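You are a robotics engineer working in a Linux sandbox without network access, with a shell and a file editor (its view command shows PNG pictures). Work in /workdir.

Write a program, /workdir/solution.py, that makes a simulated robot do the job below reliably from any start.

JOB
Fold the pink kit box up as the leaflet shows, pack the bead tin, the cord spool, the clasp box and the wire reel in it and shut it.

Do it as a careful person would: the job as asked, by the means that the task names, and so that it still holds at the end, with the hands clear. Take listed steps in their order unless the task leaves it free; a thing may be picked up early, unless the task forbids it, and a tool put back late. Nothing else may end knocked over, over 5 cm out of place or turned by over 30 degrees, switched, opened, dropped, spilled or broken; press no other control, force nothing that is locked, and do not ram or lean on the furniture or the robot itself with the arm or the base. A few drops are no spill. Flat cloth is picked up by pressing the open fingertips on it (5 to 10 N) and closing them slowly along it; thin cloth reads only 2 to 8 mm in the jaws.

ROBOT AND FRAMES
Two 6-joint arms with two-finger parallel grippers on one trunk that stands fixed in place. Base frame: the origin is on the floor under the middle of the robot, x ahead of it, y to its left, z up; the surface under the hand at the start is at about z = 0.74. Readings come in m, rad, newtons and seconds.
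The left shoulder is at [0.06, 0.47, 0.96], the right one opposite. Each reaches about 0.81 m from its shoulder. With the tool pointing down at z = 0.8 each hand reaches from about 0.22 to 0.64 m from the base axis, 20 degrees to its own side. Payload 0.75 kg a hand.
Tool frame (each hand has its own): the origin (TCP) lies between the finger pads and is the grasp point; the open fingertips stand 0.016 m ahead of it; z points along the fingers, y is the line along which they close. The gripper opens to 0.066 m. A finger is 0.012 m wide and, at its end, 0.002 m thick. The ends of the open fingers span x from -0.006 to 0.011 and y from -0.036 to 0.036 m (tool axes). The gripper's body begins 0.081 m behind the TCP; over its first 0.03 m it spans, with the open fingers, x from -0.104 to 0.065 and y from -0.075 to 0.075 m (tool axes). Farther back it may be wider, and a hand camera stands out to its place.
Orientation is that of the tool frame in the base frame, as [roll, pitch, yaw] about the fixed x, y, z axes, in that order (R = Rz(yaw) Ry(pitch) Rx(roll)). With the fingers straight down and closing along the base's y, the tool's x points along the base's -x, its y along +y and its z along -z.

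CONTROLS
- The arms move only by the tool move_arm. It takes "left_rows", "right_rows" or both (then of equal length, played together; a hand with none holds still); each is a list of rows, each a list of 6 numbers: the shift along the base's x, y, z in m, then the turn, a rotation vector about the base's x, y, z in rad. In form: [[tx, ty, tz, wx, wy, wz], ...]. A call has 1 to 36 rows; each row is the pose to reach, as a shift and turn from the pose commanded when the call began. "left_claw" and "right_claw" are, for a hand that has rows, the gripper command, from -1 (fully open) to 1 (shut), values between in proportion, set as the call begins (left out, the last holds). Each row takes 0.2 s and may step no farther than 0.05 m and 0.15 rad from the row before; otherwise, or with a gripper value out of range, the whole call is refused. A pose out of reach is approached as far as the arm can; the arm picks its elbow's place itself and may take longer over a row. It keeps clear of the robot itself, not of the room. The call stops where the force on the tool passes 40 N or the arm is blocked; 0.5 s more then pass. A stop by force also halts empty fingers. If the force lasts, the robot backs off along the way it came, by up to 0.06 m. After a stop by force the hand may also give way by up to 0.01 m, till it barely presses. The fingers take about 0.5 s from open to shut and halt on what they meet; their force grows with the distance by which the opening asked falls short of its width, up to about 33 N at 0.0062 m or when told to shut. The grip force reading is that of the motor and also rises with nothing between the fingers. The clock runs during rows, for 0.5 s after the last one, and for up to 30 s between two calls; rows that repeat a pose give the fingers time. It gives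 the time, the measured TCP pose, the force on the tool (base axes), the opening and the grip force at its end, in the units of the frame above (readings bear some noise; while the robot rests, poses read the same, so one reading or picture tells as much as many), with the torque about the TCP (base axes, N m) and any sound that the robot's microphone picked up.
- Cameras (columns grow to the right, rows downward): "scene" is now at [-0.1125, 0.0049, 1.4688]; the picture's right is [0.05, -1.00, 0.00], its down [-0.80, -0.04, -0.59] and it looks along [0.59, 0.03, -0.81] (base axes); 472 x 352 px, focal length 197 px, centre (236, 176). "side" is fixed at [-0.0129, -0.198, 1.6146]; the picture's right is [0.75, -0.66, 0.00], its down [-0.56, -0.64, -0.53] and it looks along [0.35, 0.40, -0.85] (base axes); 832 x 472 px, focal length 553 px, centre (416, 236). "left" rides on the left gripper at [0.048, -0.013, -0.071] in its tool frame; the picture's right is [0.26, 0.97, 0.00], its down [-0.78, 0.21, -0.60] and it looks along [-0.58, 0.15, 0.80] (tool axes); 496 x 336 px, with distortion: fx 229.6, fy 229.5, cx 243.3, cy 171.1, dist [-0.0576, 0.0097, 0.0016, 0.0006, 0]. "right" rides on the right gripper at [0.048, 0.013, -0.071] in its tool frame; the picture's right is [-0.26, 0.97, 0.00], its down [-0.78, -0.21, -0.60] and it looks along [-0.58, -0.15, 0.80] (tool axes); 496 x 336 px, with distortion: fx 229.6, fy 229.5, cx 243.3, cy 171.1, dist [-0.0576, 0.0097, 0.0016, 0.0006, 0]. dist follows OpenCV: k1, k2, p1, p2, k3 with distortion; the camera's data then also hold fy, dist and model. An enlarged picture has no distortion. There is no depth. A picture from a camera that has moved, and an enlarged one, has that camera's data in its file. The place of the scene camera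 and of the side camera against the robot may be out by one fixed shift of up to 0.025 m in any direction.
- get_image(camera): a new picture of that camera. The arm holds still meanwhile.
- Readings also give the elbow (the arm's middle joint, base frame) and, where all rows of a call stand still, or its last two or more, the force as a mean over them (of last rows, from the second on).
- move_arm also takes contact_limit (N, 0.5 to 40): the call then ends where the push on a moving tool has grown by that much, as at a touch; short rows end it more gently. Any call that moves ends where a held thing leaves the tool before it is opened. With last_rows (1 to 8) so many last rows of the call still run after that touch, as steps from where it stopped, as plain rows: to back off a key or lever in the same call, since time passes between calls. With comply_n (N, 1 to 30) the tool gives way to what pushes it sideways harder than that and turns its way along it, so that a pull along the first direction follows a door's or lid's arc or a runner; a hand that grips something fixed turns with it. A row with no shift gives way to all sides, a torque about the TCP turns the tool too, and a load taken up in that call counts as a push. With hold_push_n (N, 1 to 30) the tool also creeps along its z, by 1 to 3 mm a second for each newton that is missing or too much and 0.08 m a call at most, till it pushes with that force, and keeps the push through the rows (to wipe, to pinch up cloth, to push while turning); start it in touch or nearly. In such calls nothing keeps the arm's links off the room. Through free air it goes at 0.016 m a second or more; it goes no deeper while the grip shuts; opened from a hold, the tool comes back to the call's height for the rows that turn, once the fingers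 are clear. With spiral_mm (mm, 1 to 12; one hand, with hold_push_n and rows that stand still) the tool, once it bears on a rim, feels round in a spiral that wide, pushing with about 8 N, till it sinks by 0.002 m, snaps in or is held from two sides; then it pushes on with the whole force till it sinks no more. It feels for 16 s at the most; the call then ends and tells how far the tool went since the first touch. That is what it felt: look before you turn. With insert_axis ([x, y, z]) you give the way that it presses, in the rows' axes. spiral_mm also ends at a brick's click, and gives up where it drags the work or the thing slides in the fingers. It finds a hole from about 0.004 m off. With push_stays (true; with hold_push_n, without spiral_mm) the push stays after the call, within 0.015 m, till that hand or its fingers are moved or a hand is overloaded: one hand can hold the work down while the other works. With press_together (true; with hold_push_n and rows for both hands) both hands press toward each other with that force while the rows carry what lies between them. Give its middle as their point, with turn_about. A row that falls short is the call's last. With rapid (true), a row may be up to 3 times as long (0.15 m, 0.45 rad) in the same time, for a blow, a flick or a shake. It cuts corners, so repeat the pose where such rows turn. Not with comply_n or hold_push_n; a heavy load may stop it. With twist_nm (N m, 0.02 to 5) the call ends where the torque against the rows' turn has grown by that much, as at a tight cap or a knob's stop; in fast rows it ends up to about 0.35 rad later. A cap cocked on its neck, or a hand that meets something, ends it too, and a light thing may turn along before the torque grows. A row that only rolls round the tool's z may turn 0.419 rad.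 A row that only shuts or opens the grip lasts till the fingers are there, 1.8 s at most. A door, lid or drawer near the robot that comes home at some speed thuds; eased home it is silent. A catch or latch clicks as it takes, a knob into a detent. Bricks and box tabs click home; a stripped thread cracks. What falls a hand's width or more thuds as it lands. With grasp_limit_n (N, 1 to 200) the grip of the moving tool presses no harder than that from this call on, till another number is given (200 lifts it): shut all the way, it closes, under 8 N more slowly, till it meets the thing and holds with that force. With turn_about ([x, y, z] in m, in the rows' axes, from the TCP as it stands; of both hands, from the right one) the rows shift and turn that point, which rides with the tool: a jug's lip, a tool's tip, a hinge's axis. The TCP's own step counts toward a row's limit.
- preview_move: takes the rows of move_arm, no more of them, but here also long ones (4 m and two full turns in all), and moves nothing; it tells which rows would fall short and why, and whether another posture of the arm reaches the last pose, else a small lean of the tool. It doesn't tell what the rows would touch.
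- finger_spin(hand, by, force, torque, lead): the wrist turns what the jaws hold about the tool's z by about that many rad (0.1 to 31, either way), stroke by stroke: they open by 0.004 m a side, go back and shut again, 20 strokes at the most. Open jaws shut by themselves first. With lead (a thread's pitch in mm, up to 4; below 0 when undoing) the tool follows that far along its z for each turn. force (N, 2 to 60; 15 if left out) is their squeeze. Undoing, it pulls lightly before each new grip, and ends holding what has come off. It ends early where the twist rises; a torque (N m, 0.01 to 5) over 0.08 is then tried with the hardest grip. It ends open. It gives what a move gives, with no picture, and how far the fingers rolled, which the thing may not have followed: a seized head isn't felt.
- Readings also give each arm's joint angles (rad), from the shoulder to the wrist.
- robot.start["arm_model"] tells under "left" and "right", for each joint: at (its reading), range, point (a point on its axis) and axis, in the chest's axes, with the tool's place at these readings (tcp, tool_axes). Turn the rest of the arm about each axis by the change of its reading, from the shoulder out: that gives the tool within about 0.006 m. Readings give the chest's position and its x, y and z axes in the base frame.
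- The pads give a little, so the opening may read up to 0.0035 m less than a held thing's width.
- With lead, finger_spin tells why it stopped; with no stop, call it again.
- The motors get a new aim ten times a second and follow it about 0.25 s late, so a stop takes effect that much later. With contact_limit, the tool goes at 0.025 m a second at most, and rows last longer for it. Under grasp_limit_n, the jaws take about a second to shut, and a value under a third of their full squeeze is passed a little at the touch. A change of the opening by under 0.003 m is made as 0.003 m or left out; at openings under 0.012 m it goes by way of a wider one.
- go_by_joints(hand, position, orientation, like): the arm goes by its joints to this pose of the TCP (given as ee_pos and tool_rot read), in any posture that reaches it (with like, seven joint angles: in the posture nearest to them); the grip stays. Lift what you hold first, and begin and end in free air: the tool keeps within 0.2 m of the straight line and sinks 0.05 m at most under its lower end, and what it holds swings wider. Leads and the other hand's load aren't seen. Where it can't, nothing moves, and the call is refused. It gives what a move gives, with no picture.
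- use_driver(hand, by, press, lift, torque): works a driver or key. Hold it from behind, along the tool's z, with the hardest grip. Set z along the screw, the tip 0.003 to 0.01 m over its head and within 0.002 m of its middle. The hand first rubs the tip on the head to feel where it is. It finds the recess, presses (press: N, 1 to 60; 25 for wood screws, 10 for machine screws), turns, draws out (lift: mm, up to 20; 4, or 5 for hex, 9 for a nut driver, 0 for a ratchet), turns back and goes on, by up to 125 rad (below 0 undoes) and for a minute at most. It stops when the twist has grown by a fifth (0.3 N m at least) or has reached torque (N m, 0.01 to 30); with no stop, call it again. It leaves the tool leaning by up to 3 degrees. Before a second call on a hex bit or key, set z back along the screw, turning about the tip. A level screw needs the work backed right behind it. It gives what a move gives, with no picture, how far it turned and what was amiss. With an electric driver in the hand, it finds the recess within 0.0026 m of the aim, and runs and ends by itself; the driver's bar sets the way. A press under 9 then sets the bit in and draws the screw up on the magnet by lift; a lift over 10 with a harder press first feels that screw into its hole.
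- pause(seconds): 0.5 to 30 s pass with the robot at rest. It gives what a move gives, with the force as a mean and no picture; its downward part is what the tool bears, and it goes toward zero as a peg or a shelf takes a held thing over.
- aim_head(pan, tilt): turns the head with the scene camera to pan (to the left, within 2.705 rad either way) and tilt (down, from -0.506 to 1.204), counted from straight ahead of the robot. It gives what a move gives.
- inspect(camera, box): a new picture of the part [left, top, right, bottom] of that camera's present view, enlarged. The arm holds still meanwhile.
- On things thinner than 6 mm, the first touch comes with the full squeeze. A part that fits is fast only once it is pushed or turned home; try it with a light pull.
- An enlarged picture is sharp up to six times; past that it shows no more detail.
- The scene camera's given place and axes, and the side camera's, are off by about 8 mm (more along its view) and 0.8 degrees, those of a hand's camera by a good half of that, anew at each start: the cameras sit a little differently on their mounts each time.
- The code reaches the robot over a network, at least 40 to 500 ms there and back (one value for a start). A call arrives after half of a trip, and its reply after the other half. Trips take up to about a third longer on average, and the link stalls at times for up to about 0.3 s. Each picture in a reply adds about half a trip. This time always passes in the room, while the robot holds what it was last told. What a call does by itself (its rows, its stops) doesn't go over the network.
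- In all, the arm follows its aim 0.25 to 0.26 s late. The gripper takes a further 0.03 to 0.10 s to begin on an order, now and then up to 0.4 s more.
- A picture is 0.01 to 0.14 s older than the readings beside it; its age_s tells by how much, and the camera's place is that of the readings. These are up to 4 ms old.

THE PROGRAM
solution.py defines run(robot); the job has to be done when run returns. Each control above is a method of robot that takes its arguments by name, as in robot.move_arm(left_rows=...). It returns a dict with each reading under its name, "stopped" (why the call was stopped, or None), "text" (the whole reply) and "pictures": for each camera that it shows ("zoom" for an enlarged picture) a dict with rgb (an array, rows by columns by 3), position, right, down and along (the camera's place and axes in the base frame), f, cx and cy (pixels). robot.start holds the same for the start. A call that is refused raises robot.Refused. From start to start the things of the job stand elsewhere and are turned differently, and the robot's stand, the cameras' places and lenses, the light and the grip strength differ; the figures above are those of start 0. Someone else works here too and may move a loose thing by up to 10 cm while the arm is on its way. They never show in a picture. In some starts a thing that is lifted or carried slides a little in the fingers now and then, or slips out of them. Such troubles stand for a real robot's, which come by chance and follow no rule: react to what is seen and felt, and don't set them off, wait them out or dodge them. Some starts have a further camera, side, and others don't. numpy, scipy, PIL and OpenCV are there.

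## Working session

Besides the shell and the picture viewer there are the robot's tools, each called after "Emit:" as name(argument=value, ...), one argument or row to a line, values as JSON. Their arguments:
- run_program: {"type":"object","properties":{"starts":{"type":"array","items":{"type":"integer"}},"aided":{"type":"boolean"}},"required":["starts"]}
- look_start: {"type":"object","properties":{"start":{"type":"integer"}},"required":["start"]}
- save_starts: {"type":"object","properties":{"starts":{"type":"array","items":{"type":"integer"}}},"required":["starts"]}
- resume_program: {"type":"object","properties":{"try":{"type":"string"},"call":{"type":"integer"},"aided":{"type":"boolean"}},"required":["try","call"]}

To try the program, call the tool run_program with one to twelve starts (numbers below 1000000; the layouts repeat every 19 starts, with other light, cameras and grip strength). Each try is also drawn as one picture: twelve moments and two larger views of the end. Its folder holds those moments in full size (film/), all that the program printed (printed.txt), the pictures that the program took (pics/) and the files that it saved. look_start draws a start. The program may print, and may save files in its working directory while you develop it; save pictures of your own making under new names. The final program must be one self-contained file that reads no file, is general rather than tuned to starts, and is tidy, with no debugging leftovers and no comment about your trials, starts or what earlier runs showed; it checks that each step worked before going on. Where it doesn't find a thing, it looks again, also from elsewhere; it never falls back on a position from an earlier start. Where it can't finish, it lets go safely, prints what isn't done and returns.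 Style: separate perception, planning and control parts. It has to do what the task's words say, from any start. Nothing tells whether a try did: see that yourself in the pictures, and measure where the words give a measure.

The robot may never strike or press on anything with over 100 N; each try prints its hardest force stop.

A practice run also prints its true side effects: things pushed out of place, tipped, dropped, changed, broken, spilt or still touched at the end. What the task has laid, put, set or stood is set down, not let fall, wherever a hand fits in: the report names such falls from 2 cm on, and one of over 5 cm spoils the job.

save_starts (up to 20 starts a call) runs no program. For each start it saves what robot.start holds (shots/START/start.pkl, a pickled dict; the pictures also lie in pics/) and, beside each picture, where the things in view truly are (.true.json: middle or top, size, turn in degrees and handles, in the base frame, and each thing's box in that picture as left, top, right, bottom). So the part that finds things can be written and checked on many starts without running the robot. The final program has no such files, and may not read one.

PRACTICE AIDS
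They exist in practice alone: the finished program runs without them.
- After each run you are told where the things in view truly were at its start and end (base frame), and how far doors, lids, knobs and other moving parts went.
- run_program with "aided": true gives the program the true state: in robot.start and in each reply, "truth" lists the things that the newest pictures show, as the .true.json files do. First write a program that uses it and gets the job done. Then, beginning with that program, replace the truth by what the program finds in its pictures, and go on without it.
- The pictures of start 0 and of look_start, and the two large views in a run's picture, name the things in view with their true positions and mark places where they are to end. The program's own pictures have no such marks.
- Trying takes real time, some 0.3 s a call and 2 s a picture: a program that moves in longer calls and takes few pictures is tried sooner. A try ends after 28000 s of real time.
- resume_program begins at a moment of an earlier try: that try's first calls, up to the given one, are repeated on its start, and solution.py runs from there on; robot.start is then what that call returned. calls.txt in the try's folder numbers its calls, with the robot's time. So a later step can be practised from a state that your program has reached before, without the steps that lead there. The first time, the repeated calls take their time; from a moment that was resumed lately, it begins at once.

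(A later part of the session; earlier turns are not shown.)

Emit:
run_program(
  starts=[431,432,433,434,435,436,437,438,439,441,442,448],
)

```text
start 431: the program ran to its end; ended at 1045 s after 573 calls; force stops 0; side effects: none; picture: runs/102_start431/film.png
truly, at the start (base frame, m): pink kit box middle [0.322, 0.128, 0.741], turned -63.0 degrees; bead tin middle [0.384, -0.129, 0.759], turned 108.0 degrees; pink kit box inside top [0.324, 0.129, 0.743], turned -63.0 degrees; cord spool middle [0.408, -0.205, 0.759], turned 108.0 degrees; clasp box middle [0.484, -0.181, 0.759], turned 108.0 degrees; wire reel middle [0.46, -0.105, 0.758], turned 108.0 degrees; goods board middle [0.434, -0.155, 0.745], turned 108.0 degrees; pink kit box right front ear middle [0.286, -0.014, 0.741], turned to -0.0 degrees (shut 90.0, open 0.0); pink kit box front wall middle [0.238, 0.085, 0.741], turned to -0.0 degrees (shut 90.0, open 0.0); pink kit box back wall middle [0.407, 0.171, 0.741], turned to -0.0 degrees (shut 90.0, open 0.0); pink kit box left side middle [0.272, 0.226, 0.741], turned to 0.0 degrees (shut 90.0, open 0.0); pink kit box right side middle [0.373, 0.03, 0.741], turned to 0.0 degrees (shut 90.0, open 0.0); pink kit box wall top middle [0.214, 0.073, 0.741], turned to -0.0 degrees (shut 90.0, open 0.0); pink kit box left front ear middle [0.186, 0.182, 0.741], turned to -0.0 degrees (shut 90.0, open 0.0); pink kit box left back ear middle [0.357, 0.269, 0.741], turned to 0.0 degrees (shut 90.0, open 0.0); pink kit box inner wall middle [0.19, 0.061, 0.741], turned to -0.0 degrees (shut 90.0, open 0.0)
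truly, at the end (base frame, m): pink kit box middle [0.329, 0.04, 0.741], turned 0.0 degrees; bead tin middle [0.366, 0.07, 0.752], turned -164.0 degrees; pink kit box inside top [0.329, 0.041, 0.743], turned 0.0 degrees; cord spool middle [0.364, 0.018, 0.752], turned -162.0 degrees; clasp box middle [0.297, 0.024, 0.752], turned -91.0 degrees; wire reel middle [0.298, 0.076, 0.751], turned -162.0 degrees; pink kit box left back ear middle [0.269, 0.108, 0.765], turned to 89.5 degrees (shut 90.0, open 0.0); pink kit box back wall middle [0.33, 0.112, 0.765], turned to 87.3 degrees (shut 90.0, open 0.0); pink kit box right back ear middle [0.39, 0.107, 0.765], turned to 89.5 degrees (shut 90.0, open 0.0); pink kit box lid middle [0.329, 0.047, 0.788], turned to 92.7 degrees (shut 90.0, open 0.0); pink kit box left lid wing middle [0.247, 0.044, 0.771], turned to 90.1 degrees (shut 90.0, open 0.0); pink kit box left side middle [0.242, 0.04, 0.765], turned to 89.2 degrees (shut 90.0, open 0.0); pink kit box right lid wing middle [0.411, 0.043, 0.771], turned to 89.2 degrees (shut 90.0, open 0.0); pink kit box right side middle [0.416, 0.039, 0.765], turned to 89.2 degrees (shut 90.0, open 0.0); pink kit box wall top middle [0.329, -0.029, 0.789], turned to 82.6 degrees (shut 90.0, open 0.0); pink kit box lid flap middle [0.329, -0.021, 0.769], turned to 86.1 degrees (shut 90.0, open 0.0)
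truly, parts that move: pink kit box right front ear turns from 90 (shut) to 0 (open) degrees: -0 at the start, -31.6 to 159.5 on the way, 89.6 at the end; pink kit box front wall turns from 90 (shut) to 0 (open) degrees: -0 at the start, -0 to 91 on the way, 89.5 at the end; pink kit box back wall turns from 90 (shut) to 0 (open) degrees: -0 at the start, -2.1 to 90.6 on the way, 87.3 at the end; pink kit box left side turns from 90 (shut) to 0 (open) degrees: 0 at the start, -0.2 to 146.5 on the way, 89.2 at the end; pink kit box right side turns from 90 (shut) to 0 (open) degrees: 0 at the start, 0 to 147.6 on the way, 89.2 at the end; pink kit box wall top turns from 90 (shut) to 0 (open) degrees: -0 at the start, -0 to 98.2 on the way, 82.6 at the end; pink kit box left front ear turns from 90 (shut) to 0 (open) degrees: -0 at the start, -27.9 to 155.8 on the way, 89.6 at the end; pink kit box left back ear turns from 90 (shut) to 0 (open) degrees: 0 at the start, -27.9 to 140.9 on the way, 89.5 at the end
The box is folded, packed and shut.

start 432: the program ran to its end; ended at 1177 s after 591 calls; force stops 0; side effects: none; picture: runs/102_start432/film.png
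truly, at the start (base frame, m): pink kit box middle [0.297, 0.018, 0.741], turned -119.0 degrees; bead tin middle [0.348, -0.287, 0.759], turned 155.0 degrees; pink kit box inside top [0.298, 0.017, 0.743], turned -119.0 degrees; cord spool middle [0.42, -0.321, 0.759], turned 155.0 degrees; clasp box middle [0.454, -0.249, 0.759], turned 155.0 degrees; wire reel middle [0.382, -0.215, 0.758], turned 155.0 degrees; goods board middle [0.401, -0.268, 0.745], turned 155.0 degrees; pink kit box back wall middle [0.38, -0.027, 0.741], turned to -0.0 degrees (shut 90.0, open 0.0); pink kit box left back ear middle [0.432, 0.069, 0.741], turned to 0.0 degrees (shut 90.0, open 0.0); pink kit box left side middle [0.349, 0.115, 0.741], turned to 0.0 degrees (shut 90.0, open 0.0); pink kit box lid middle [0.459, -0.07, 0.741], turned to 0.0 degrees (shut 90.0, open 0.0); pink kit box right back ear middle [0.327, -0.124, 0.741], turned to 0.0 degrees (shut 90.0, open 0.0); pink kit box front wall middle [0.213, 0.064, 0.741], turned to -0.0 degrees (shut 90.0, open 0.0); pink kit box right side middle [0.244, -0.079, 0.741], turned to 0.0 degrees (shut 90.0, open 0.0); pink kit box left lid wing middle [0.51, 0.016, 0.741], turned to 0.0 degrees (shut 90.0, open 0.0); pink kit box left front ear middle [0.264, 0.161, 0.741], turned to -0.0 degrees (shut 90.0, open 0.0)
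truly, at the end (base frame, m): pink kit box middle [0.348, 0.018, 0.741], turned 0.0 degrees; bead tin middle [0.317, -0.005, 0.752], turned -113.0 degrees; pink kit box inside top [0.348, 0.02, 0.743], turned 0.0 degrees; cord spool middle [0.381, -0.004, 0.752], turned -113.0 degrees; clasp box middle [0.382, 0.05, 0.752], turned -88.0 degrees; wire reel middle [0.316, 0.051, 0.751], turned -113.0 degrees; pink kit box left back ear middle [0.288, 0.087, 0.765], turned to 89.5 degrees (shut 90.0, open 0.0); pink kit box back wall middle [0.348, 0.091, 0.765], turned to 87.3 degrees (shut 90.0, open 0.0); pink kit box right back ear middle [0.409, 0.087, 0.765], turned to 89.5 degrees (shut 90.0, open 0.0); pink kit box lid middle [0.348, 0.025, 0.788], turned to 92.9 degrees (shut 90.0, open 0.0); pink kit box left lid wing middle [0.267, 0.023, 0.77], turned to 90.7 degrees (shut 90.0, open 0.0); pink kit box left side middle [0.262, 0.018, 0.765], turned to 89.2 degrees (shut 90.0, open 0.0); goods board middle [0.402, -0.276, 0.745], turned 159.0 degrees; pink kit box right lid wing middle [0.431, 0.022, 0.77], turned to 88.7 degrees (shut 90.0, open 0.0); pink kit box right side middle [0.435, 0.018, 0.765], turned to 89.2 degrees (shut 90.0, open 0.0); kit box leaflet middle [0.537, 0.508, 0.873], turned -87.0 degrees
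truly, parts that move: pink kit box back wall turns from 90 (shut) to 0 (open) degrees: -0 at the start, -1.1 to 90.6 on the way, 87.3 at the end; pink kit box left back ear turns from 90 (shut) to 0 (open) degrees: 0 at the start, -23.9 to 152.8 on the way, 89.5 at the end; pink kit box left side turns from 90 (shut) to 0 (open) degrees: 0 at the start, -0.4 to 144.7 on the way, 89.2 at the end; pink kit box lid turns from 90 (shut) to 0 (open) degrees: 0 at the start, -0.2 to 92.9 on the way, 92.9 at the end; pink kit box right back ear turns from 90 (shut) to 0 (open) degrees: 0 at the start, -26 to 151.2 on the way, 89.5 at the end; pink kit box front wall turns from 90 (shut) to 0 (open) degrees: -0 at the start, -0 to 91.6 on the way, 89.4 at the end; pink kit box right side turns from 90 (shut) to 0 (open) degrees: 0 at the start, 0 to 145.5 on the way, 89.2 at the end; pink kit box left lid wing turns from 90 (shut) to 0 (open) degrees: 0 at the start, 0 to 156.5 on the way, 90.7 at the end
The box is folded, packed and shut.

start 433: the program ran to its end; ended at 1267 s after 592 calls; force stops 0; side effects: none; picture: runs/102_start433/film.png
truly, at the start (base frame, m): pink kit box middle [0.297, 0.261, 0.741], turned -96.0 degrees; bead tin middle [0.443, -0.105, 0.759], turned -71.0 degrees; pink kit box inside top [0.298, 0.261, 0.743], turned -96.0 degrees; cord spool middle [0.417, -0.029, 0.759], turned -71.0 degrees; clasp box middle [0.341, -0.056, 0.759], turned -71.0 degrees; wire reel middle [0.368, -0.131, 0.758], turned -71.0 degrees; goods board middle [0.392, -0.08, 0.745], turned -71.0 degrees; pink kit box right side middle [0.285, 0.152, 0.741], turned to 0.0 degrees (shut 90.0, open 0.0); pink kit box right back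 ear middle [0.379, 0.142, 0.741], turned to 0.0 degrees (shut 90.0, open 0.0); pink kit box back wall middle [0.391, 0.251, 0.741], turned to -0.0 degrees (shut 90.0, open 0.0); pink kit box right front ear middle [0.188, 0.163, 0.741], turned to -0.0 degrees (shut 90.0, open 0.0); pink kit box right lid wing middle [0.473, 0.142, 0.741], turned to 0.0 degrees (shut 90.0, open 0.0); pink kit box front wall middle [0.202, 0.272, 0.741], turned to -0.0 degrees (shut 90.0, open 0.0); pink kit box lid middle [0.481, 0.241, 0.741], turned to -0.0 degrees (shut 90.0, open 0.0); pink kit box wall top middle [0.175, 0.275, 0.741], turned to -0.0 degrees (shut 90.0, open 0.0); pink kit box inner wall middle [0.149, 0.278, 0.741], turned to -0.0 degrees (shut 90.0, open 0.0)
truly, at the end (base frame, m): pink kit box middle [0.345, 0.116, 0.741], turned 0.0 degrees; bead tin middle [0.313, 0.089, 0.752], turned 20.0 degrees; pink kit box inside top [0.345, 0.117, 0.743], turned 0.0 degrees; cord spool middle [0.316, 0.149, 0.752], turned 20.0 degrees; clasp box middle [0.38, 0.149, 0.752], turned 89.0 degrees; wire reel middle [0.382, 0.096, 0.751], turned 20.0 degrees; pink kit box left back ear middle [0.285, 0.184, 0.765], turned to 89.4 degrees (shut 90.0, open 0.0); pink kit box back wall middle [0.346, 0.188, 0.765], turned to 87.3 degrees (shut 90.0, open 0.0); pink kit box lid middle [0.345, 0.123, 0.788], turned to 92.7 degrees (shut 90.0, open 0.0); pink kit box left lid wing middle [0.264, 0.12, 0.771], turned to 91.1 degrees (shut 90.0, open 0.0); pink kit box left side middle [0.258, 0.116, 0.765], turned to 89.2 degrees (shut 90.0, open 0.0); pink kit box right back ear middle [0.406, 0.184, 0.765], turned to 89.5 degrees (shut 90.0, open 0.0); pink kit box right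 lid wing middle [0.428, 0.119, 0.771], turned to 88.5 degrees (shut 90.0, open 0.0); pink kit box wall top middle [0.345, 0.047, 0.789], turned to 83.8 degrees (shut 90.0, open 0.0); pink kit box right side middle [0.432, 0.115, 0.765], turned to 89.2 degrees (shut 90.0, open 0.0); pink kit box left front ear middle [0.287, 0.048, 0.765], turned to 89.6 degrees (shut 90.0, open 0.0)
truly, parts that move: pink kit box right side turns from 90 (shut) to 0 (open) degrees: 0 at the start, 0 to 147 on the way, 89.2 at the end; pink kit box right back ear turns from 90 (shut) to 0 (open) degrees: 0 at the start, -28.9 to 151.7 on the way, 89.5 at the end; pink kit box back wall turns from 90 (shut) to 0 (open) degrees: -0 at the start, -1.1 to 90.6 on the way, 87.3 at the end; pink kit box right front ear turns from 90 (shut) to 0 (open) degrees: -0 at the start, -29 to 152.1 on the way, 89.6 at the end; pink kit box right lid wing turns from 90 (shut) to 0 (open) degrees: 0 at the start, 0 to 151.7 on the way, 88.5 at the end; pink kit box front wall turns from 90 (shut) to 0 (open) degrees: -0 at the start, -0 to 91.5 on the way, 89.5 at the end; pink kit box lid turns from 90 (shut) to 0 (open) degrees: -0 at the start, -0.1 to 92.7 on the way, 92.7 at the end; pink kit box wall top turns from 90 (shut) to 0 (open) degrees: -0 at the start, -0.1 to 98.1 on the way, 83.8 at the end
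The box is folded, packed and shut.

start 434: the program ran to its end; ended at 1081 s after 591 calls; force stops 0; side effects: none; picture: runs/102_start434/film.png
truly, at the start (base frame, m): pink kit box middle [0.384, 0.142, 0.741], turned -75.0 degrees; bead tin middle [0.421, -0.189, 0.759], turned -128.0 degrees; pink kit box inside top [0.386, 0.142, 0.743], turned -75.0 degrees; cord spool middle [0.469, -0.126, 0.759], turned -128.0 degrees; clasp box middle [0.406, -0.077, 0.759], turned -128.0 degrees; wire reel middle [0.357, -0.14, 0.758], turned -128.0 degrees; pink kit box back wall middle [0.476, 0.167, 0.741], turned to -0.0 degrees (shut 90.0, open 0.0); pink kit box right side middle [0.413, 0.036, 0.741], turned to 0.0 degrees (shut 90.0, open 0.0); pink kit box front wall middle [0.292, 0.117, 0.741], turned to -0.0 degrees (shut 90.0, open 0.0); pink kit box left side middle [0.355, 0.248, 0.741], turned to 0.0 degrees (shut 90.0, open 0.0); pink kit box wall top middle [0.266, 0.11, 0.741], turned to -0.0 degrees (shut 90.0, open 0.0); pink kit box right back ear middle [0.504, 0.061, 0.741], turned to 0.0 degrees (shut 90.0, open 0.0); pink kit box right front ear middle [0.319, 0.01, 0.741], turned to -0.0 degrees (shut 90.0, open 0.0); pink kit box left back ear middle [0.446, 0.273, 0.741], turned to 0.0 degrees (shut 90.0, open 0.0); pink kit box inner wall middle [0.241, 0.103, 0.741], turned to 0.0 degrees (shut 90.0, open 0.0); pink kit box left front ear middle [0.261, 0.222, 0.741], turned to -0.0 degrees (shut 90.0, open 0.0)
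truly, at the end (base frame, m): pink kit box middle [0.339, 0.063, 0.741], turned -2.0 degrees; bead tin middle [0.377, 0.034, 0.752], turned -41.0 degrees; pink kit box inside top [0.339, 0.065, 0.743], turned -2.0 degrees; cord spool middle [0.376, 0.097, 0.752], turned -41.0 degrees; clasp box middle [0.313, 0.097, 0.752], turned -91.0 degrees; wire reel middle [0.309, 0.044, 0.751], turned -39.0 degrees; pink kit box left back ear middle [0.281, 0.133, 0.765], turned to 89.5 degrees (shut 90.0, open 0.0); pink kit box back wall middle [0.341, 0.136, 0.765], turned to 87.3 degrees (shut 90.0, open 0.0); pink kit box left lid wing middle [0.257, 0.07, 0.771], turned to 88.7 degrees (shut 90.0, open 0.0); pink kit box lid middle [0.339, 0.07, 0.788], turned to 92.8 degrees (shut 90.0, open 0.0); pink kit box right back ear middle [0.401, 0.13, 0.765], turned to 89.5 degrees (shut 90.0, open 0.0); pink kit box left side middle [0.252, 0.065, 0.765], turned to 89.2 degrees (shut 90.0, open 0.0); pink kit box right lid wing middle [0.421, 0.065, 0.771], turned to 90.1 degrees (shut 90.0, open 0.0); pink kit box right side middle [0.426, 0.061, 0.765], turned to 89.2 degrees (shut 90.0, open 0.0); pink kit box wall top middle [0.337, -0.005, 0.789], turned to 82.9 degrees (shut 90.0, open 0.0); pink kit box left front ear middle [0.28, -0.004, 0.765], turned to 89.6 degrees (shut 90.0, open 0.0)
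truly, parts that move: pink kit box back wall turns from 90 (shut) to 0 (open) degrees: -0 at the start, -1.7 to 90.6 on the way, 87.3 at the end; pink kit box right side turns from 90 (shut) to 0 (open) degrees: 0 at the start, 0 to 147.4 on the way, 89.2 at the end; pink kit box front wall turns from 90 (shut) to 0 (open) degrees: -0 at the start, -0.1 to 91.7 on the way, 89.5 at the end; pink kit box left side turns from 90 (shut) to 0 (open) degrees: 0 at the start, -0.5 to 145.3 on the way, 89.2 at the end; pink kit box wall top turns from 90 (shut) to 0 (open) degrees: -0 at the start, -0 to 98.9 on the way, 82.9 at the end; pink kit box right back ear turns from 90 (shut) to 0 (open) degrees: 0 at the start, -30.4 to 153.3 on the way, 89.5 at the end; pink kit box right front ear turns from 90 (shut) to 0 (open) degrees: -0 at the start, -30.4 to 160.3 on the way, 89.6 at the end; pink kit box left back ear turns from 90 (shut) to 0 (open) degrees: 0 at the start, -25.6 to 149.4 on the way, 89.5 at the end
Trouble trying to fold the right side up: a move was cut short: stopped in row 6 (left hand): the held thing left the tool; the commanded pose is now the measured one
The box is folded, packed and shut.

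start 435: the program ran to its end; ended at 1094 s after 575 calls; force stops 0; side effects: none; picture: runs/102_start435/film.png
truly, at the start (base frame, m): pink kit box middle [0.297, 0.116, 0.741], turned -114.0 degrees; bead tin middle [0.377, -0.111, 0.759], turned 38.0 degrees; pink kit box inside top [0.298, 0.116, 0.743], turned -114.0 degrees; cord spool middle [0.313, -0.16, 0.759], turned 38.0 degrees; clasp box middle [0.362, -0.224, 0.759], turned 38.0 degrees; wire reel middle [0.426, -0.175, 0.758], turned 38.0 degrees; goods board middle [0.37, -0.168, 0.745], turned 38.0 degrees; pink kit box back wall middle [0.384, 0.078, 0.741], turned to -0.0 degrees (shut 90.0, open 0.0); pink kit box right back ear middle [0.339, -0.022, 0.741], turned to 0.0 degrees (shut 90.0, open 0.0); pink kit box right side middle [0.252, 0.015, 0.741], turned to 0.0 degrees (shut 90.0, open 0.0); pink kit box lid middle [0.466, 0.042, 0.741], turned to -0.0 degrees (shut 90.0, open 0.0); pink kit box left back ear middle [0.427, 0.179, 0.741], turned to 0.0 degrees (shut 90.0, open 0.0); pink kit box left side middle [0.341, 0.217, 0.741], turned to 0.0 degrees (shut 90.0, open 0.0); pink kit box right lid wing middle [0.429, -0.051, 0.741], turned to 0.0 degrees (shut 90.0, open 0.0); pink kit box front wall middle [0.209, 0.155, 0.741], turned to -0.0 degrees (shut 90.0, open 0.0); pink kit box left lid wing middle [0.509, 0.132, 0.741], turned to 0.0 degrees (shut 90.0, open 0.0)
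truly, at the end (base frame, m): pink kit box middle [0.342, 0.023, 0.741], turned 1.0 degrees; bead tin middle [0.308, 0.052, 0.752], turned 130.0 degrees; pink kit box inside top [0.342, 0.024, 0.743], turned 1.0 degrees; cord spool middle [0.375, 0.054, 0.752], turned 129.0 degrees; clasp box middle [0.375, 0.003, 0.752], turned 91.0 degrees; wire reel middle [0.309, 0.003, 0.751], turned 130.0 degrees; pink kit box left back ear middle [0.281, 0.091, 0.765], turned to 89.5 degrees (shut 90.0, open 0.0); pink kit box back wall middle [0.341, 0.095, 0.765], turned to 87.3 degrees (shut 90.0, open 0.0); pink kit box right back ear middle [0.402, 0.092, 0.765], turned to 89.5 degrees (shut 90.0, open 0.0); pink kit box lid middle [0.342, 0.03, 0.788], turned to 92.8 degrees (shut 90.0, open 0.0); pink kit box left lid wing middle [0.259, 0.026, 0.771], turned to 87.6 degrees (shut 90.0, open 0.0); pink kit box left side middle [0.255, 0.022, 0.765], turned to 89.2 degrees (shut 90.0, open 0.0); pink kit box right lid wing middle [0.424, 0.028, 0.771], turned to 88.6 degrees (shut 90.0, open 0.0); pink kit box right side middle [0.429, 0.024, 0.765], turned to 89.2 degrees (shut 90.0, open 0.0); pink kit box wall top middle [0.343, -0.046, 0.789], turned to 83.4 degrees (shut 90.0, open 0.0); pink kit box lid flap middle [0.343, -0.038, 0.769], turned to 86.5 degrees (shut 90.0, open 0.0)
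truly, parts that move: pink kit box back wall turns from 90 (shut) to 0 (open) degrees: -0 at the start, -2.7 to 90.6 on the way, 87.3 at the end; pink kit box right back ear turns from 90 (shut) to 0 (open) degrees: 0 at the start, -32 to 154.7 on the way, 89.5 at the end; pink kit box right side turns from 90 (shut) to 0 (open) degrees: 0 at the start, 0 to 147.7 on the way, 89.2 at the end; pink kit box lid turns from 90 (shut) to 0 (open) degrees: -0 at the start, -0.8 to 92.8 on the way, 92.8 at the end; pink kit box left back ear turns from 90 (shut) to 0 (open) degrees: 0 at the start, -27.9 to 145.5 on the way, 89.5 at the end; pink kit box left side turns from 90 (shut) to 0 (open) degrees: 0 at the start, -0.1 to 146.3 on the way, 89.2 at the end; pink kit box right lid wing turns from 90 (shut) to 0 (open) degrees: 0 at the start, 0 to 154 on the way, 88.6 at the end; pink kit box front wall turns from 90 (shut) to 0 (open) degrees: -0 at the start, -0 to 91.2 on the way, 89.4 at the end
The box is folded, packed and shut.

start 436: the program ran to its end; ended at 1212 s after 554 calls; force stops 0; side effects: none; picture: runs/102_start436/film.png
truly, at the start (base frame, m): pink kit box middle [0.343, -0.031, 0.741], turned -59.0 degrees; bead tin middle [0.384, -0.364, 0.759], turned -99.0 degrees; pink kit box inside top [0.345, -0.031, 0.743], turned -59.0 degrees; cord spool middle [0.396, -0.285, 0.759], turned -99.0 degrees; clasp box middle [0.317, -0.273, 0.759], turned -99.0 degrees; wire reel middle [0.305, -0.352, 0.758], turned -99.0 degrees; pink kit box front wall middle [0.261, -0.08, 0.741], turned to -0.0 degrees (shut 90.0, open 0.0); pink kit box wall top middle [0.238, -0.094, 0.741], turned to -0.0 degrees (shut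 90.0, open 0.0); pink kit box left side middle [0.287, 0.063, 0.741], turned to 0.0 degrees (shut 90.0, open 0.0); pink kit box left front ear middle [0.203, 0.013, 0.741], turned to -0.0 degrees (shut 90.0, open 0.0); pink kit box inner wall middle [0.216, -0.107, 0.741], turned to -0.0 degrees (shut 90.0, open 0.0); pink kit box back wall middle [0.425, 0.017, 0.741], turned to -0.0 degrees (shut 90.0, open 0.0); pink kit box right side middle [0.4, -0.126, 0.741], turned to 0.0 degrees (shut 90.0, open 0.0); pink kit box right front ear middle [0.316, -0.176, 0.741], turned to -0.0 degrees (shut 90.0, open 0.0); pink kit box left back ear middle [0.369, 0.111, 0.741], turned to 0.0 degrees (shut 90.0, open 0.0); pink kit box right back ear middle [0.481, -0.078, 0.741], turned to 0.0 degrees (shut 90.0, open 0.0)
truly, at the end (base frame, m): pink kit box middle [0.341, 0.031, 0.741], turned 0.0 degrees; bead tin middle [0.377, 0.012, 0.752], turned -10.0 degrees; pink kit box inside top [0.341, 0.033, 0.743], turned 0.0 degrees; cord spool middle [0.376, 0.068, 0.752], turned -8.0 degrees; clasp box middle [0.307, 0.065, 0.752], turned -89.0 degrees; wire reel middle [0.307, 0.01, 0.751], turned -9.0 degrees; pink kit box left back ear middle [0.28, 0.099, 0.765], turned to 89.5 degrees (shut 90.0, open 0.0); pink kit box back wall middle [0.341, 0.104, 0.765], turned to 87.3 degrees (shut 90.0, open 0.0); pink kit box right back ear middle [0.401, 0.1, 0.765], turned to 89.5 degrees (shut 90.0, open 0.0); pink kit box lid middle [0.341, 0.039, 0.788], turned to 92.8 degrees (shut 90.0, open 0.0); pink kit box left lid wing middle [0.26, 0.035, 0.771], turned to 90.9 degrees (shut 90.0, open 0.0); pink kit box left side middle [0.255, 0.031, 0.765], turned to 89.2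 degrees (shut 90.0, open 0.0); goods board middle [0.354, -0.324, 0.745], turned -100.0 degrees; pink kit box right lid wing middle [0.423, 0.036, 0.771], turned to 89.7 degrees (shut 90.0, open 0.0); pink kit box right side middle [0.428, 0.032, 0.765], turned to 89.2 degrees (shut 90.0, open 0.0); pink kit box wall top middle [0.342, -0.037, 0.789], turned to 82.0 degrees (shut 90.0, open 0.0)
truly, parts that move: pink kit box front wall turns from 90 (shut) to 0 (open) degrees: -0 at the start, -0 to 92.2 on the way, 89.4 at the end; pink kit box wall top turns from 90 (shut) to 0 (open) degrees: -0 at the start, -0.1 to 98.8 on the way, 82 at the end; pink kit box left side turns from 90 (shut) to 0 (open) degrees: 0 at the start, -0.1 to 144.6 on the way, 89.2 at the end; pink kit box left front ear turns from 90 (shut) to 0 (open) degrees: -0 at the start, -23.7 to 162.7 on the way, 89.6 at the end; pink kit box inner wall turns from 90 (shut) to 0 (open) degrees: -0 at the start, -0 to 100.4 on the way, 97.1 at the end; pink kit box back wall turns from 90 (shut) to 0 (open) degrees: -0 at the start, -0.9 to 90.6 on the way, 87.3 at the end; pink kit box right side turns from 90 (shut) to 0 (open) degrees: 0 at the start, 0 to 145.8 on the way, 89.2 at the end; pink kit box right front ear turns from 90 (shut) to 0 (open) degrees: -0 at the start, -27.1 to 154.6 on the way, 89.6 at the end
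The box is folded, packed and shut.

start 437: the program ran to its end; ended at 1245 s after 577 calls; force stops 0; side effects: none; picture: runs/102_start437/film.png
truly, at the start (base frame, m): pink kit box middle [0.274, 0.224, 0.741], turned -113.0 degrees; bead tin middle [0.432, -0.054, 0.759], turned -35.0 degrees; pink kit box inside top [0.275, 0.223, 0.743], turned -113.0 degrees; cord spool middle [0.366, -0.008, 0.759], turned -35.0 degrees; clasp box middle [0.32, -0.073, 0.759], turned -35.0 degrees; wire reel middle [0.386, -0.119, 0.758], turned -35.0 degrees; goods board middle [0.376, -0.063, 0.745], turned -35.0 degrees; pink kit box right lid wing middle [0.409, 0.06, 0.741], turned to 0.0 degrees (shut 90.0, open 0.0); pink kit box left back ear middle [0.403, 0.289, 0.741], turned to 0.0 degrees (shut 90.0, open 0.0); pink kit box right back ear middle [0.319, 0.086, 0.741], turned to 0.0 degrees (shut 90.0, open 0.0); pink kit box left lid wing middle [0.486, 0.244, 0.741], turned to 0.0 degrees (shut 90.0, open 0.0); pink kit box left side middle [0.316, 0.326, 0.741], turned to 0.0 degrees (shut 90.0, open 0.0); pink kit box back wall middle [0.362, 0.187, 0.741], turned to -0.0 degrees (shut 90.0, open 0.0); pink kit box lid middle [0.445, 0.153, 0.741], turned to -0.0 degrees (shut 90.0, open 0.0); pink kit box right side middle [0.231, 0.122, 0.741], turned to 0.0 degrees (shut 90.0, open 0.0); pink kit box lid flap middle [0.524, 0.12, 0.741], turned to 0.0 degrees (shut 90.0, open 0.0)
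truly, at the end (base frame, m): pink kit box middle [0.346, 0.132, 0.741], turned -1.0 degrees; bead tin middle [0.381, 0.166, 0.752], turned 53.0 degrees; pink kit box inside top [0.346, 0.133, 0.743], turned -1.0 degrees; cord spool middle [0.311, 0.163, 0.752], turned 54.0 degrees; clasp box middle [0.311, 0.11, 0.752], turned 90.0 degrees; wire reel middle [0.379, 0.11, 0.751], turned 54.0 degrees; pink kit box left back ear middle [0.287, 0.201, 0.765], turned to 89.4 degrees (shut 90.0, open 0.0); pink kit box back wall middle [0.347, 0.204, 0.765], turned to 87.3 degrees (shut 90.0, open 0.0); pink kit box lid middle [0.346, 0.139, 0.788], turned to 92.9 degrees (shut 90.0, open 0.0); pink kit box left lid wing middle [0.264, 0.137, 0.77], turned to 88.7 degrees (shut 90.0, open 0.0); pink kit box left side middle [0.259, 0.133, 0.765], turned to 89.2 degrees (shut 90.0, open 0.0); pink kit box right back ear middle [0.407, 0.199, 0.765], turned to 89.4 degrees (shut 90.0, open 0.0); pink kit box right lid wing middle [0.428, 0.135, 0.77], turned to 89.8 degrees (shut 90.0, open 0.0); pink kit box wall top middle [0.345, 0.063, 0.789], turned to 82.3 degrees (shut 90.0, open 0.0); pink kit box right side middle [0.433, 0.13, 0.765], turned to 89.2 degrees (shut 90.0, open 0.0); pink kit box left front ear middle [0.287, 0.064, 0.765], turned to 89.6 degrees (shut 90.0, open 0.0)
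truly, parts that move: pink kit box right lid wing turns from 90 (shut) to 0 (open) degrees: 0 at the start, 0 to 154.5 on the way, 89.8 at the end; pink kit box left back ear turns from 90 (shut) to 0 (open) degrees: 0 at the start, -24.4 to 150.8 on the way, 89.4 at the end; pink kit box right back ear turns from 90 (shut) to 0 (open) degrees: 0 at the start, -31.5 to 150.1 on the way, 89.4 at the end; pink kit box left lid wing turns from 90 (shut) to 0 (open) degrees: 0 at the start, 0 to 152.3 on the way, 88.7 at the end; pink kit box left side turns from 90 (shut) to 0 (open) degrees: 0 at the start, -0.1 to 144.9 on the way, 89.2 at the end; pink kit box back wall turns from 90 (shut) to 0 (open) degrees: -0 at the start, -0.9 to 90.6 on the way, 87.3 at the end; pink kit box lid turns from 90 (shut) to 0 (open) degrees: -0 at the start, -0.1 to 92.9 on the way, 92.9 at the end; pink kit box right side turns from 90 (shut) to 0 (open) degrees: 0 at the start, 0 to 147.6 on the way, 89.2 at the end
The box is folded, packed and shut.

start 438: the program ran to its end; ended at 1096 s after 563 calls; force stops 0; side effects: none; picture: runs/102_start438/film.png
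truly, at the start (base frame, m): pink kit box middle [0.273, 0.038, 0.741], turned -82.0 degrees; bead tin middle [0.328, -0.274, 0.759], turned -139.0 degrees; pink kit box inside top [0.275, 0.038, 0.743], turned -82.0 degrees; cord spool middle [0.388, -0.222, 0.759], turned -139.0 degrees; clasp box middle [0.336, -0.162, 0.759], turned -139.0 degrees; wire reel middle [0.276, -0.214, 0.758], turned -139.0 degrees; pink kit box right side middle [0.289, -0.071, 0.741], turned to 0.0 degrees (shut 90.0, open 0.0); pink kit box back wall middle [0.368, 0.052, 0.741], turned to -0.0 degrees (shut 90.0, open 0.0); pink kit box front wall middle [0.179, 0.025, 0.741], turned to -0.0 degrees (shut 90.0, open 0.0); pink kit box right back ear middle [0.382, -0.057, 0.741], turned to 0.0 degrees (shut 90.0, open 0.0); pink kit box left side middle [0.258, 0.147, 0.741], turned to 0.0 degrees (shut 90.0, open 0.0); pink kit box right front ear middle [0.192, -0.084, 0.741], turned to -0.0 degrees (shut 90.0, open 0.0); pink kit box left back ear middle [0.352, 0.16, 0.741], turned to 0.0 degrees (shut 90.0, open 0.0); pink kit box left front ear middle [0.161, 0.133, 0.741], turned to -0.0 degrees (shut 90.0, open 0.0); pink kit box lid middle [0.457, 0.064, 0.741], turned to -0.0 degrees (shut 90.0, open 0.0); pink kit box right lid wing middle [0.474, -0.034, 0.741], turned to 0.0 degrees (shut 90.0, open 0.0)
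truly, at the end (base frame, m): pink kit box middle [0.338, 0.018, 0.741], turned 0.0 degrees; bead tin middle [0.371, -0.007, 0.752], turned -49.0 degrees; pink kit box inside top [0.338, 0.02, 0.743], turned 0.0 degrees; cord spool middle [0.301, -0.007, 0.752], turned -48.0 degrees; clasp box middle [0.307, 0.05, 0.752], turned -91.0 degrees; wire reel middle [0.374, 0.048, 0.751], turned -50.0 degrees; pink kit box left back ear middle [0.278, 0.087, 0.765], turned to 89.4 degrees (shut 90.0, open 0.0); pink kit box back wall middle [0.338, 0.091, 0.765], turned to 87.4 degrees (shut 90.0, open 0.0); pink kit box right back ear middle [0.398, 0.086, 0.765], turned to 89.4 degrees (shut 90.0, open 0.0); pink kit box lid middle [0.338, 0.025, 0.788], turned to 93.0 degrees (shut 90.0, open 0.0); pink kit box left lid wing middle [0.255, 0.023, 0.77], turned to 88.4 degrees (shut 90.0, open 0.0); pink kit box left side middle [0.251, 0.019, 0.765], turned to 89.3 degrees (shut 90.0, open 0.0); goods board middle [0.334, -0.225, 0.745], turned -139.0 degrees; pink kit box right lid wing middle [0.419, 0.022, 0.77], turned to 92.1 degrees (shut 90.0, open 0.0); pink kit box right side middle [0.424, 0.018, 0.765], turned to 89.6 degrees (shut 90.0, open 0.0); kit box leaflet middle [0.559, 0.494, 0.873], turned -82.0 degrees
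truly, parts that move: pink kit box right side turns from 90 (shut) to 0 (open) degrees: 0 at the start, 0 to 149.1 on the way, 89.6 at the end; pink kit box back wall turns from 90 (shut) to 0 (open) degrees: -0 at the start, -2.2 to 90.6 on the way, 87.4 at the end; pink kit box front wall turns from 90 (shut) to 0 (open) degrees: -0 at the start, -0 to 91.3 on the way, 89.4 at the end; pink kit box right back ear turns from 90 (shut) to 0 (open) degrees: 0 at the start, -38.2 to 151.6 on the way, 89.4 at the end; pink kit box left side turns from 90 (shut) to 0 (open) degrees: 0 at the start, -0.2 to 148.3 on the way, 89.3 at the end; pink kit box right front ear turns from 90 (shut) to 0 (open) degrees: -0 at the start, -38.2 to 155.4 on the way, 89.6 at the end; pink kit box left back ear turns from 90 (shut) to 0 (open) degrees: 0 at the start, -34.6 to 147.6 on the way, 89.4 at the end; pink kit box left front ear turns from 90 (shut) to 0 (open) degrees: -0 at the start, -34.7 to 156.1 on the way, 89.6 at the end
The box is folded, packed and shut.

start 439: the program ran to its end; ended at 1065 s after 569 calls; force stops 0; side effects: none; picture: runs/102_start439/film.png
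truly, at the start (base frame, m): pink kit box middle [0.364, 0.168, 0.741], turned -76.0 degrees; bead tin middle [0.313, -0.044, 0.759], turned 61.0 degrees; pink kit box inside top [0.366, 0.168, 0.743], turned -76.0 degrees; cord spool middle [0.274, -0.114, 0.759], turned 61.0 degrees; clasp box middle [0.343, -0.153, 0.759], turned 61.0 degrees; wire reel middle [0.383, -0.084, 0.758], turned 61.0 degrees; pink kit box front wall middle [0.272, 0.145, 0.741], turned to -0.0 degrees (shut 90.0, open 0.0); pink kit box right side middle [0.391, 0.061, 0.741], turned to 0.0 degrees (shut 90.0, open 0.0); pink kit box wall top middle [0.246, 0.138, 0.741], turned to -0.0 degrees (shut 90.0, open 0.0); pink kit box right front ear middle [0.296, 0.037, 0.741], turned to -0.0 degrees (shut 90.0, open 0.0); pink kit box inner wall middle [0.22, 0.132, 0.741], turned to 0.0 degrees (shut 90.0, open 0.0); pink kit box back wall middle [0.457, 0.191, 0.741], turned to -0.0 degrees (shut 90.0, open 0.0); pink kit box left side middle [0.338, 0.275, 0.741], turned to 0.0 degrees (shut 90.0, open 0.0); pink kit box right back ear middle [0.483, 0.084, 0.741], turned to 0.0 degrees (shut 90.0, open 0.0); pink kit box left front ear middle [0.243, 0.251, 0.741], turned to -0.0 degrees (shut 90.0, open 0.0); pink kit box left back ear middle [0.429, 0.297, 0.741], turned to 0.0 degrees (shut 90.0, open 0.0)
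truly, at the end (base frame, m): pink kit box middle [0.347, 0.097, 0.741], turned 0.0 degrees; bead tin middle [0.315, 0.134, 0.752], turned 155.0 degrees; pink kit box inside top [0.347, 0.099, 0.743], turned 0.0 degrees; cord spool middle [0.315, 0.077, 0.752], turned 153.0 degrees; clasp box middle [0.383, 0.079, 0.752], turned 91.0 degrees; wire reel middle [0.385, 0.132, 0.751], turned 153.0 degrees; pink kit box left back ear middle [0.287, 0.166, 0.765], turned to 89.5 degrees (shut 90.0, open 0.0); pink kit box back wall middle [0.347, 0.17, 0.765], turned to 87.3 degrees (shut 90.0, open 0.0); pink kit box lid middle [0.347, 0.104, 0.788], turned to 92.8 degrees (shut 90.0, open 0.0); pink kit box left lid wing middle [0.265, 0.101, 0.771], turned to 88.9 degrees (shut 90.0, open 0.0); pink kit box right back ear middle [0.407, 0.166, 0.765], turned to 89.5 degrees (shut 90.0, open 0.0); pink kit box left side middle [0.26, 0.097, 0.765], turned to 89.2 degrees (shut 90.0, open 0.0); pink kit box right lid wing middle [0.429, 0.102, 0.771], turned to 90.3 degrees (shut 90.0, open 0.0); pink kit box wall top middle [0.347, 0.029, 0.789], turned to 83.6 degrees (shut 90.0, open 0.0); pink kit box right side middle [0.434, 0.098, 0.765], turned to 89.2 degrees (shut 90.0, open 0.0); pink kit box lid flap middle [0.347, 0.037, 0.769], turned to 86.0 degrees (shut 90.0, open 0.0)
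truly, parts that move: pink kit box front wall turns from 90 (shut) to 0 (open) degrees: -0 at the start, -0 to 91.7 on the way, 89.5 at the end; pink kit box right side turns from 90 (shut) to 0 (open) degrees: 0 at the start, 0 to 146.9 on the way, 89.2 at the end; pink kit box wall top turns from 90 (shut) to 0 (open) degrees: -0 at the start, -0 to 98 on the way, 83.6 at the end; pink kit box right front ear turns from 90 (shut) to 0 (open) degrees: -0 at the start, -28.5 to 155.1 on the way, 89.6 at the end; pink kit box inner wall turns from 90 (shut) to 0 (open) degrees: 0 at the start, 0 to 99.7 on the way, 96.3 at the end; pink kit box back wall turns from 90 (shut) to 0 (open) degrees: -0 at the start, -1.9 to 90.6 on the way, 87.3 at the end; pink kit box left side turns from 90 (shut) to 0 (open) degrees: 0 at the start, -0.5 to 146 on the way, 89.2 at the end; pink kit box right back ear turns from 90 (shut) to 0 (open) degrees: 0 at the start, -28.5 to 152.6 on the way, 89.5 at the end
The box is folded, packed and shut.

start 441: the program ran to its end; ended at 1160 s after 561 calls; force stops 0; side effects: none; picture: runs/102_start441/film.png
truly, at the start (base frame, m): pink kit box middle [0.353, -0.049, 0.741], turned -80.0 degrees; bead tin middle [0.499, -0.306, 0.759], turned -88.0 degrees; pink kit box inside top [0.354, -0.048, 0.743], turned -80.0 degrees; cord spool middle [0.495, -0.226, 0.759], turned -88.0 degrees; clasp box middle [0.415, -0.229, 0.759], turned -88.0 degrees; wire reel middle [0.419, -0.309, 0.758], turned -88.0 degrees; pink kit box right front ear middle [0.276, -0.174, 0.741], turned to -0.0 degrees (shut 90.0, open 0.0); pink kit box front wall middle [0.259, -0.065, 0.741], turned to -0.0 degrees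 (shut 90.0, open 0.0); goods board middle [0.457, -0.268, 0.745], turned -88.0 degrees; pink kit box left front ear middle [0.237, 0.043, 0.741], turned to -0.0 degrees (shut 90.0, open 0.0); pink kit box wall top middle [0.232, -0.07, 0.741], turned to -0.0 degrees (shut 90.0, open 0.0); pink kit box left side middle [0.333, 0.06, 0.741], turned to 0.0 degrees (shut 90.0, open 0.0); pink kit box inner wall middle [0.206, -0.075, 0.741], turned to -0.0 degrees (shut 90.0, open 0.0); pink kit box right side middle [0.372, -0.157, 0.741], turned to 0.0 degrees (shut 90.0, open 0.0); pink kit box back wall middle [0.446, -0.032, 0.741], turned to -0.0 degrees (shut 90.0, open 0.0); pink kit box left back ear middle [0.426, 0.076, 0.741], turned to 0.0 degrees (shut 90.0, open 0.0)
truly, at the end (base frame, m): pink kit box middle [0.347, 0.031, 0.741], turned 1.0 degrees; bead tin middle [0.38, 0.009, 0.752], turned 1.0 degrees; pink kit box inside top [0.347, 0.032, 0.743], turned 1.0 degrees; cord spool middle [0.38, 0.062, 0.752], turned 5.0 degrees; clasp box middle [0.315, 0.06, 0.752], turned 2.0 degrees; wire reel middle [0.312, 0.008, 0.751], turned 2.0 degrees; pink kit box left back ear middle [0.285, 0.098, 0.765], turned to 89.5 degrees (shut 90.0, open 0.0); pink kit box back wall middle [0.345, 0.103, 0.765], turned to 87.3 degrees (shut 90.0, open 0.0); pink kit box right back ear middle [0.406, 0.101, 0.765], turned to 89.4 degrees (shut 90.0, open 0.0); pink kit box lid middle [0.347, 0.038, 0.788], turned to 92.8 degrees (shut 90.0, open 0.0); pink kit box left lid wing middle [0.265, 0.033, 0.771], turned to 88.7 degrees (shut 90.0, open 0.0); pink kit box left side middle [0.26, 0.029, 0.765], turned to 89.2 degrees (shut 90.0, open 0.0); pink kit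 box right lid wing middle [0.429, 0.037, 0.771], turned to 90.8 degrees (shut 90.0, open 0.0); pink kit box right side middle [0.434, 0.033, 0.765], turned to 89.2 degrees (shut 90.0, open 0.0); goods board middle [0.455, -0.276, 0.745], turned -90.0 degrees; pink kit box wall top middle [0.349, -0.038, 0.789], turned to 85.6 degrees (shut 90.0, open 0.0)
truly, parts that move: pink kit box right front ear turns from 90 (shut) to 0 (open) degrees: -0 at the start, -36.7 to 158.9 on the way, 89.6 at the end; pink kit box front wall turns from 90 (shut) to 0 (open) degrees: -0 at the start, -0 to 92.1 on the way, 89.4 at the end; pink kit box left front ear turns from 90 (shut) to 0 (open) degrees: -0 at the start, -25 to 159 on the way, 89.6 at the end; pink kit box wall top turns from 90 (shut) to 0 (open) degrees: -0 at the start, -0.1 to 99 on the way, 85.6 at the end; pink kit box left side turns from 90 (shut) to 0 (open) degrees: 0 at the start, -0.3 to 145.1 on the way, 89.2 at the end; pink kit box inner wall turns from 90 (shut) to 0 (open) degrees: -0 at the start, -0 to 100.5 on the way, 94.5 at the end; pink kit box right side turns from 90 (shut) to 0 (open) degrees: 0 at the start, 0 to 148.7 on the way, 89.2 at the end; pink kit box back wall turns from 90 (shut) to 0 (open) degrees: -0 at the start, -1.1 to 90.6 on the way, 87.3 at the end
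The box is folded, packed and shut.

start 442: the program ran to its end; ended at 1057 s after 597 calls; force stops 0; side effects: none; picture: runs/102_start442/film.png
truly, at the start (base frame, m): pink kit box middle [0.332, 0.147, 0.741], turned -67.0 degrees; bead tin middle [0.414, -0.033, 0.759], turned 15.0 degrees; pink kit box inside top [0.334, 0.148, 0.743], turned -67.0 degrees; cord spool middle [0.336, -0.054, 0.759], turned 15.0 degrees; clasp box middle [0.357, -0.131, 0.759], turned 15.0 degrees; wire reel middle [0.434, -0.111, 0.758], turned 15.0 degrees; goods board middle [0.385, -0.082, 0.745], turned 15.0 degrees; pink kit box right front ear middle [0.285, 0.008, 0.741], turned to -0.0 degrees (shut 90.0, open 0.0); pink kit box right side middle [0.375, 0.046, 0.741], turned to 0.0 degrees (shut 90.0, open 0.0); pink kit box back wall middle [0.42, 0.184, 0.741], turned to -0.0 degrees (shut 90.0, open 0.0); pink kit box left back ear middle [0.377, 0.285, 0.741], turned to 0.0 degrees (shut 90.0, open 0.0); pink kit box left side middle [0.29, 0.249, 0.741], turned to 0.0 degrees (shut 90.0, open 0.0); pink kit box lid middle [0.503, 0.219, 0.741], turned to -0.0 degrees (shut 90.0, open 0.0); pink kit box right back ear middle [0.462, 0.082, 0.741], turned to 0.0 degrees (shut 90.0, open 0.0); pink kit box left lid wing middle [0.468, 0.312, 0.741], turned to 0.0 degrees (shut 90.0, open 0.0); pink kit box front wall middle [0.244, 0.111, 0.741], turned to -0.0 degrees (shut 90.0, open 0.0)
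truly, at the end (base frame, m): pink kit box middle [0.343, 0.114, 0.741], turned 0.0 degrees; bead tin middle [0.311, 0.147, 0.752], turned 107.0 degrees; pink kit box inside top [0.343, 0.116, 0.743], turned 0.0 degrees; cord spool middle [0.379, 0.149, 0.752], turned 100.0 degrees; clasp box middle [0.378, 0.094, 0.752], turned 90.0 degrees; wire reel middle [0.31, 0.093, 0.751], turned 107.0 degrees; pink kit box left back ear middle [0.282, 0.182, 0.765], turned to 89.4 degrees (shut 90.0, open 0.0); pink kit box back wall middle [0.343, 0.187, 0.765], turned to 87.3 degrees (shut 90.0, open 0.0); pink kit box left lid wing middle [0.261, 0.118, 0.77], turned to 89.8 degrees (shut 90.0, open 0.0); pink kit box lid middle [0.343, 0.121, 0.788], turned to 92.9 degrees (shut 90.0, open 0.0); pink kit box left side middle [0.256, 0.114, 0.765], turned to 89.2 degrees (shut 90.0, open 0.0); pink kit box right back ear middle [0.403, 0.183, 0.765], turned to 89.4 degrees (shut 90.0, open 0.0); pink kit box right lid wing middle [0.425, 0.118, 0.77], turned to 89.0 degrees (shut 90.0, open 0.0); pink kit box wall top middle [0.343, 0.045, 0.789], turned to 82.5 degrees (shut 90.0, open 0.0); pink kit box left front ear middle [0.285, 0.046, 0.765], turned to 89.6 degrees (shut 90.0, open 0.0); pink kit box lid flap middle [0.343, 0.054, 0.769], turned to 86.7 degrees (shut 90.0, open 0.0)
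truly, parts that move: pink kit box right front ear turns from 90 (shut) to 0 (open) degrees: -0 at the start, -25.3 to 153 on the way, 89.6 at the end; pink kit box right side turns from 90 (shut) to 0 (open) degrees: 0 at the start, -0.1 to 145.2 on the way, 89.2 at the end; pink kit box back wall turns from 90 (shut) to 0 (open) degrees: -0 at the start, -1 to 90.6 on the way, 87.3 at the end; pink kit box left back ear turns from 90 (shut) to 0 (open) degrees: 0 at the start, -26.3 to 144.3 on the way, 89.4 at the end; pink kit box left side turns from 90 (shut) to 0 (open) degrees: 0 at the start, -0.2 to 145.6 on the way, 89.2 at the end; pink kit box lid turns from 90 (shut) to 0 (open) degrees: -0 at the start, -0.1 to 92.9 on the way, 92.9 at the end; pink kit box right back ear turns from 90 (shut) to 0 (open) degrees: 0 at the start, -25.3 to 150.5 on the way, 89.4 at the end; pink kit box left lid wing turns from 90 (shut) to 0 (open) degrees: 0 at the start, 0 to 155.2 on the way, 89.8 at the end
The box is folded, packed and shut.

start 448: the program ran to its end; ended at 1110 s after 588 calls; force stops 0; side effects: none; picture: runs/102_start448/film.png
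truly, at the start (base frame, m): pink kit box middle [0.321, 0.228, 0.741], turned -68.0 degrees; bead tin middle [0.398, -0.135, 0.759], turned -67.0 degrees; pink kit box inside top [0.323, 0.228, 0.743], turned -68.0 degrees; cord spool middle [0.367, -0.061, 0.759], turned -67.0 degrees; clasp box middle [0.293, -0.092, 0.759], turned -67.0 degrees; wire reel middle [0.324, -0.165, 0.758], turned -67.0 degrees; goods board middle [0.345, -0.113, 0.745], turned -67.0 degrees; pink kit box back wall middle [0.41, 0.263, 0.741], turned to -0.0 degrees (shut 90.0, open 0.0); pink kit box right side middle [0.362, 0.125, 0.741], turned to 0.0 degrees (shut 90.0, open 0.0); pink kit box right back ear middle [0.45, 0.16, 0.741], turned to 0.0 degrees (shut 90.0, open 0.0); pink kit box front wall middle [0.233, 0.193, 0.741], turned to -0.0 degrees (shut 90.0, open 0.0); pink kit box right front ear middle [0.271, 0.09, 0.741], turned to -0.0 degrees (shut 90.0, open 0.0); pink kit box lid middle [0.494, 0.296, 0.741], turned to 0.0 degrees (shut 90.0, open 0.0); pink kit box left side middle [0.281, 0.33, 0.741], turned to 0.0 degrees (shut 90.0, open 0.0); pink kit box right lid wing middle [0.533, 0.204, 0.741], turned to 0.0 degrees (shut 90.0, open 0.0); pink kit box left back ear middle [0.369, 0.365, 0.741], turned to 0.0 degrees (shut 90.0, open 0.0)
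truly, at the end (base frame, m): pink kit box middle [0.341, 0.085, 0.741], turned 0.0 degrees; bead tin middle [0.309, 0.061, 0.752], turned 23.0 degrees; pink kit box inside top [0.341, 0.087, 0.743], turned 0.0 degrees; cord spool middle [0.309, 0.117, 0.752], turned 23.0 degrees; clasp box middle [0.376, 0.116, 0.752], turned 90.0 degrees; wire reel middle [0.377, 0.06, 0.751], turned 21.0 degrees; pink kit box left back ear middle [0.281, 0.153, 0.765], turned to 89.4 degrees (shut 90.0, open 0.0); pink kit box back wall middle [0.341, 0.158, 0.765], turned to 87.3 degrees (shut 90.0, open 0.0); pink kit box right back ear middle [0.401, 0.154, 0.765], turned to 89.5 degrees (shut 90.0, open 0.0); pink kit box lid middle [0.341, 0.092, 0.788], turned to 92.8 degrees (shut 90.0, open 0.0); pink kit box left lid wing middle [0.259, 0.089, 0.771], turned to 89.8 degrees (shut 90.0, open 0.0); pink kit box left side middle [0.254, 0.085, 0.765], turned to 89.2 degrees (shut 90.0, open 0.0); pink kit box right lid wing middle [0.423, 0.089, 0.771], turned to 89.3 degrees (shut 90.0, open 0.0); pink kit box right side middle [0.428, 0.085, 0.765], turned to 89.2 degrees (shut 90.0, open 0.0); pink kit box wall top middle [0.341, 0.017, 0.789], turned to 83.9 degrees (shut 90.0, open 0.0); pink kit box lid flap middle [0.341, 0.024, 0.769], turned to 85.5 degrees (shut 90.0, open 0.0)
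truly, parts that move: pink kit box back wall turns from 90 (shut) to 0 (open) degrees: -0 at the start, -1.3 to 90.6 on the way, 87.3 at the end; pink kit box right side turns from 90 (shut) to 0 (open) degrees: 0 at the start, 0 to 146.7 on the way, 89.2 at the end; pink kit box right back ear turns from 90 (shut) to 0 (open) degrees: 0 at the start, -27.9 to 149.9 on the way, 89.5 at the end; pink kit box front wall turns from 90 (shut) to 0 (open) degrees: -0 at the start, -0.1 to 90.7 on the way, 89.5 at the end; pink kit box right front ear turns from 90 (shut) to 0 (open) degrees: -0 at the start, -27.9 to 153.7 on the way, 89.6 at the end; pink kit box lid turns from 90 (shut) to 0 (open) degrees: 0 at the start, -0.2 to 92.8 on the way, 92.8 at the end; pink kit box left side turns from 90 (shut) to 0 (open) degrees: 0 at the start, -0.1 to 144.4 on the way, 89.2 at the end; pink kit box right lid wing turns from 90 (shut) to 0 (open) degrees: 0 at the start, 0 to 154.1 on the way, 89.3 at the end
The box is folded, packed and shut.
```

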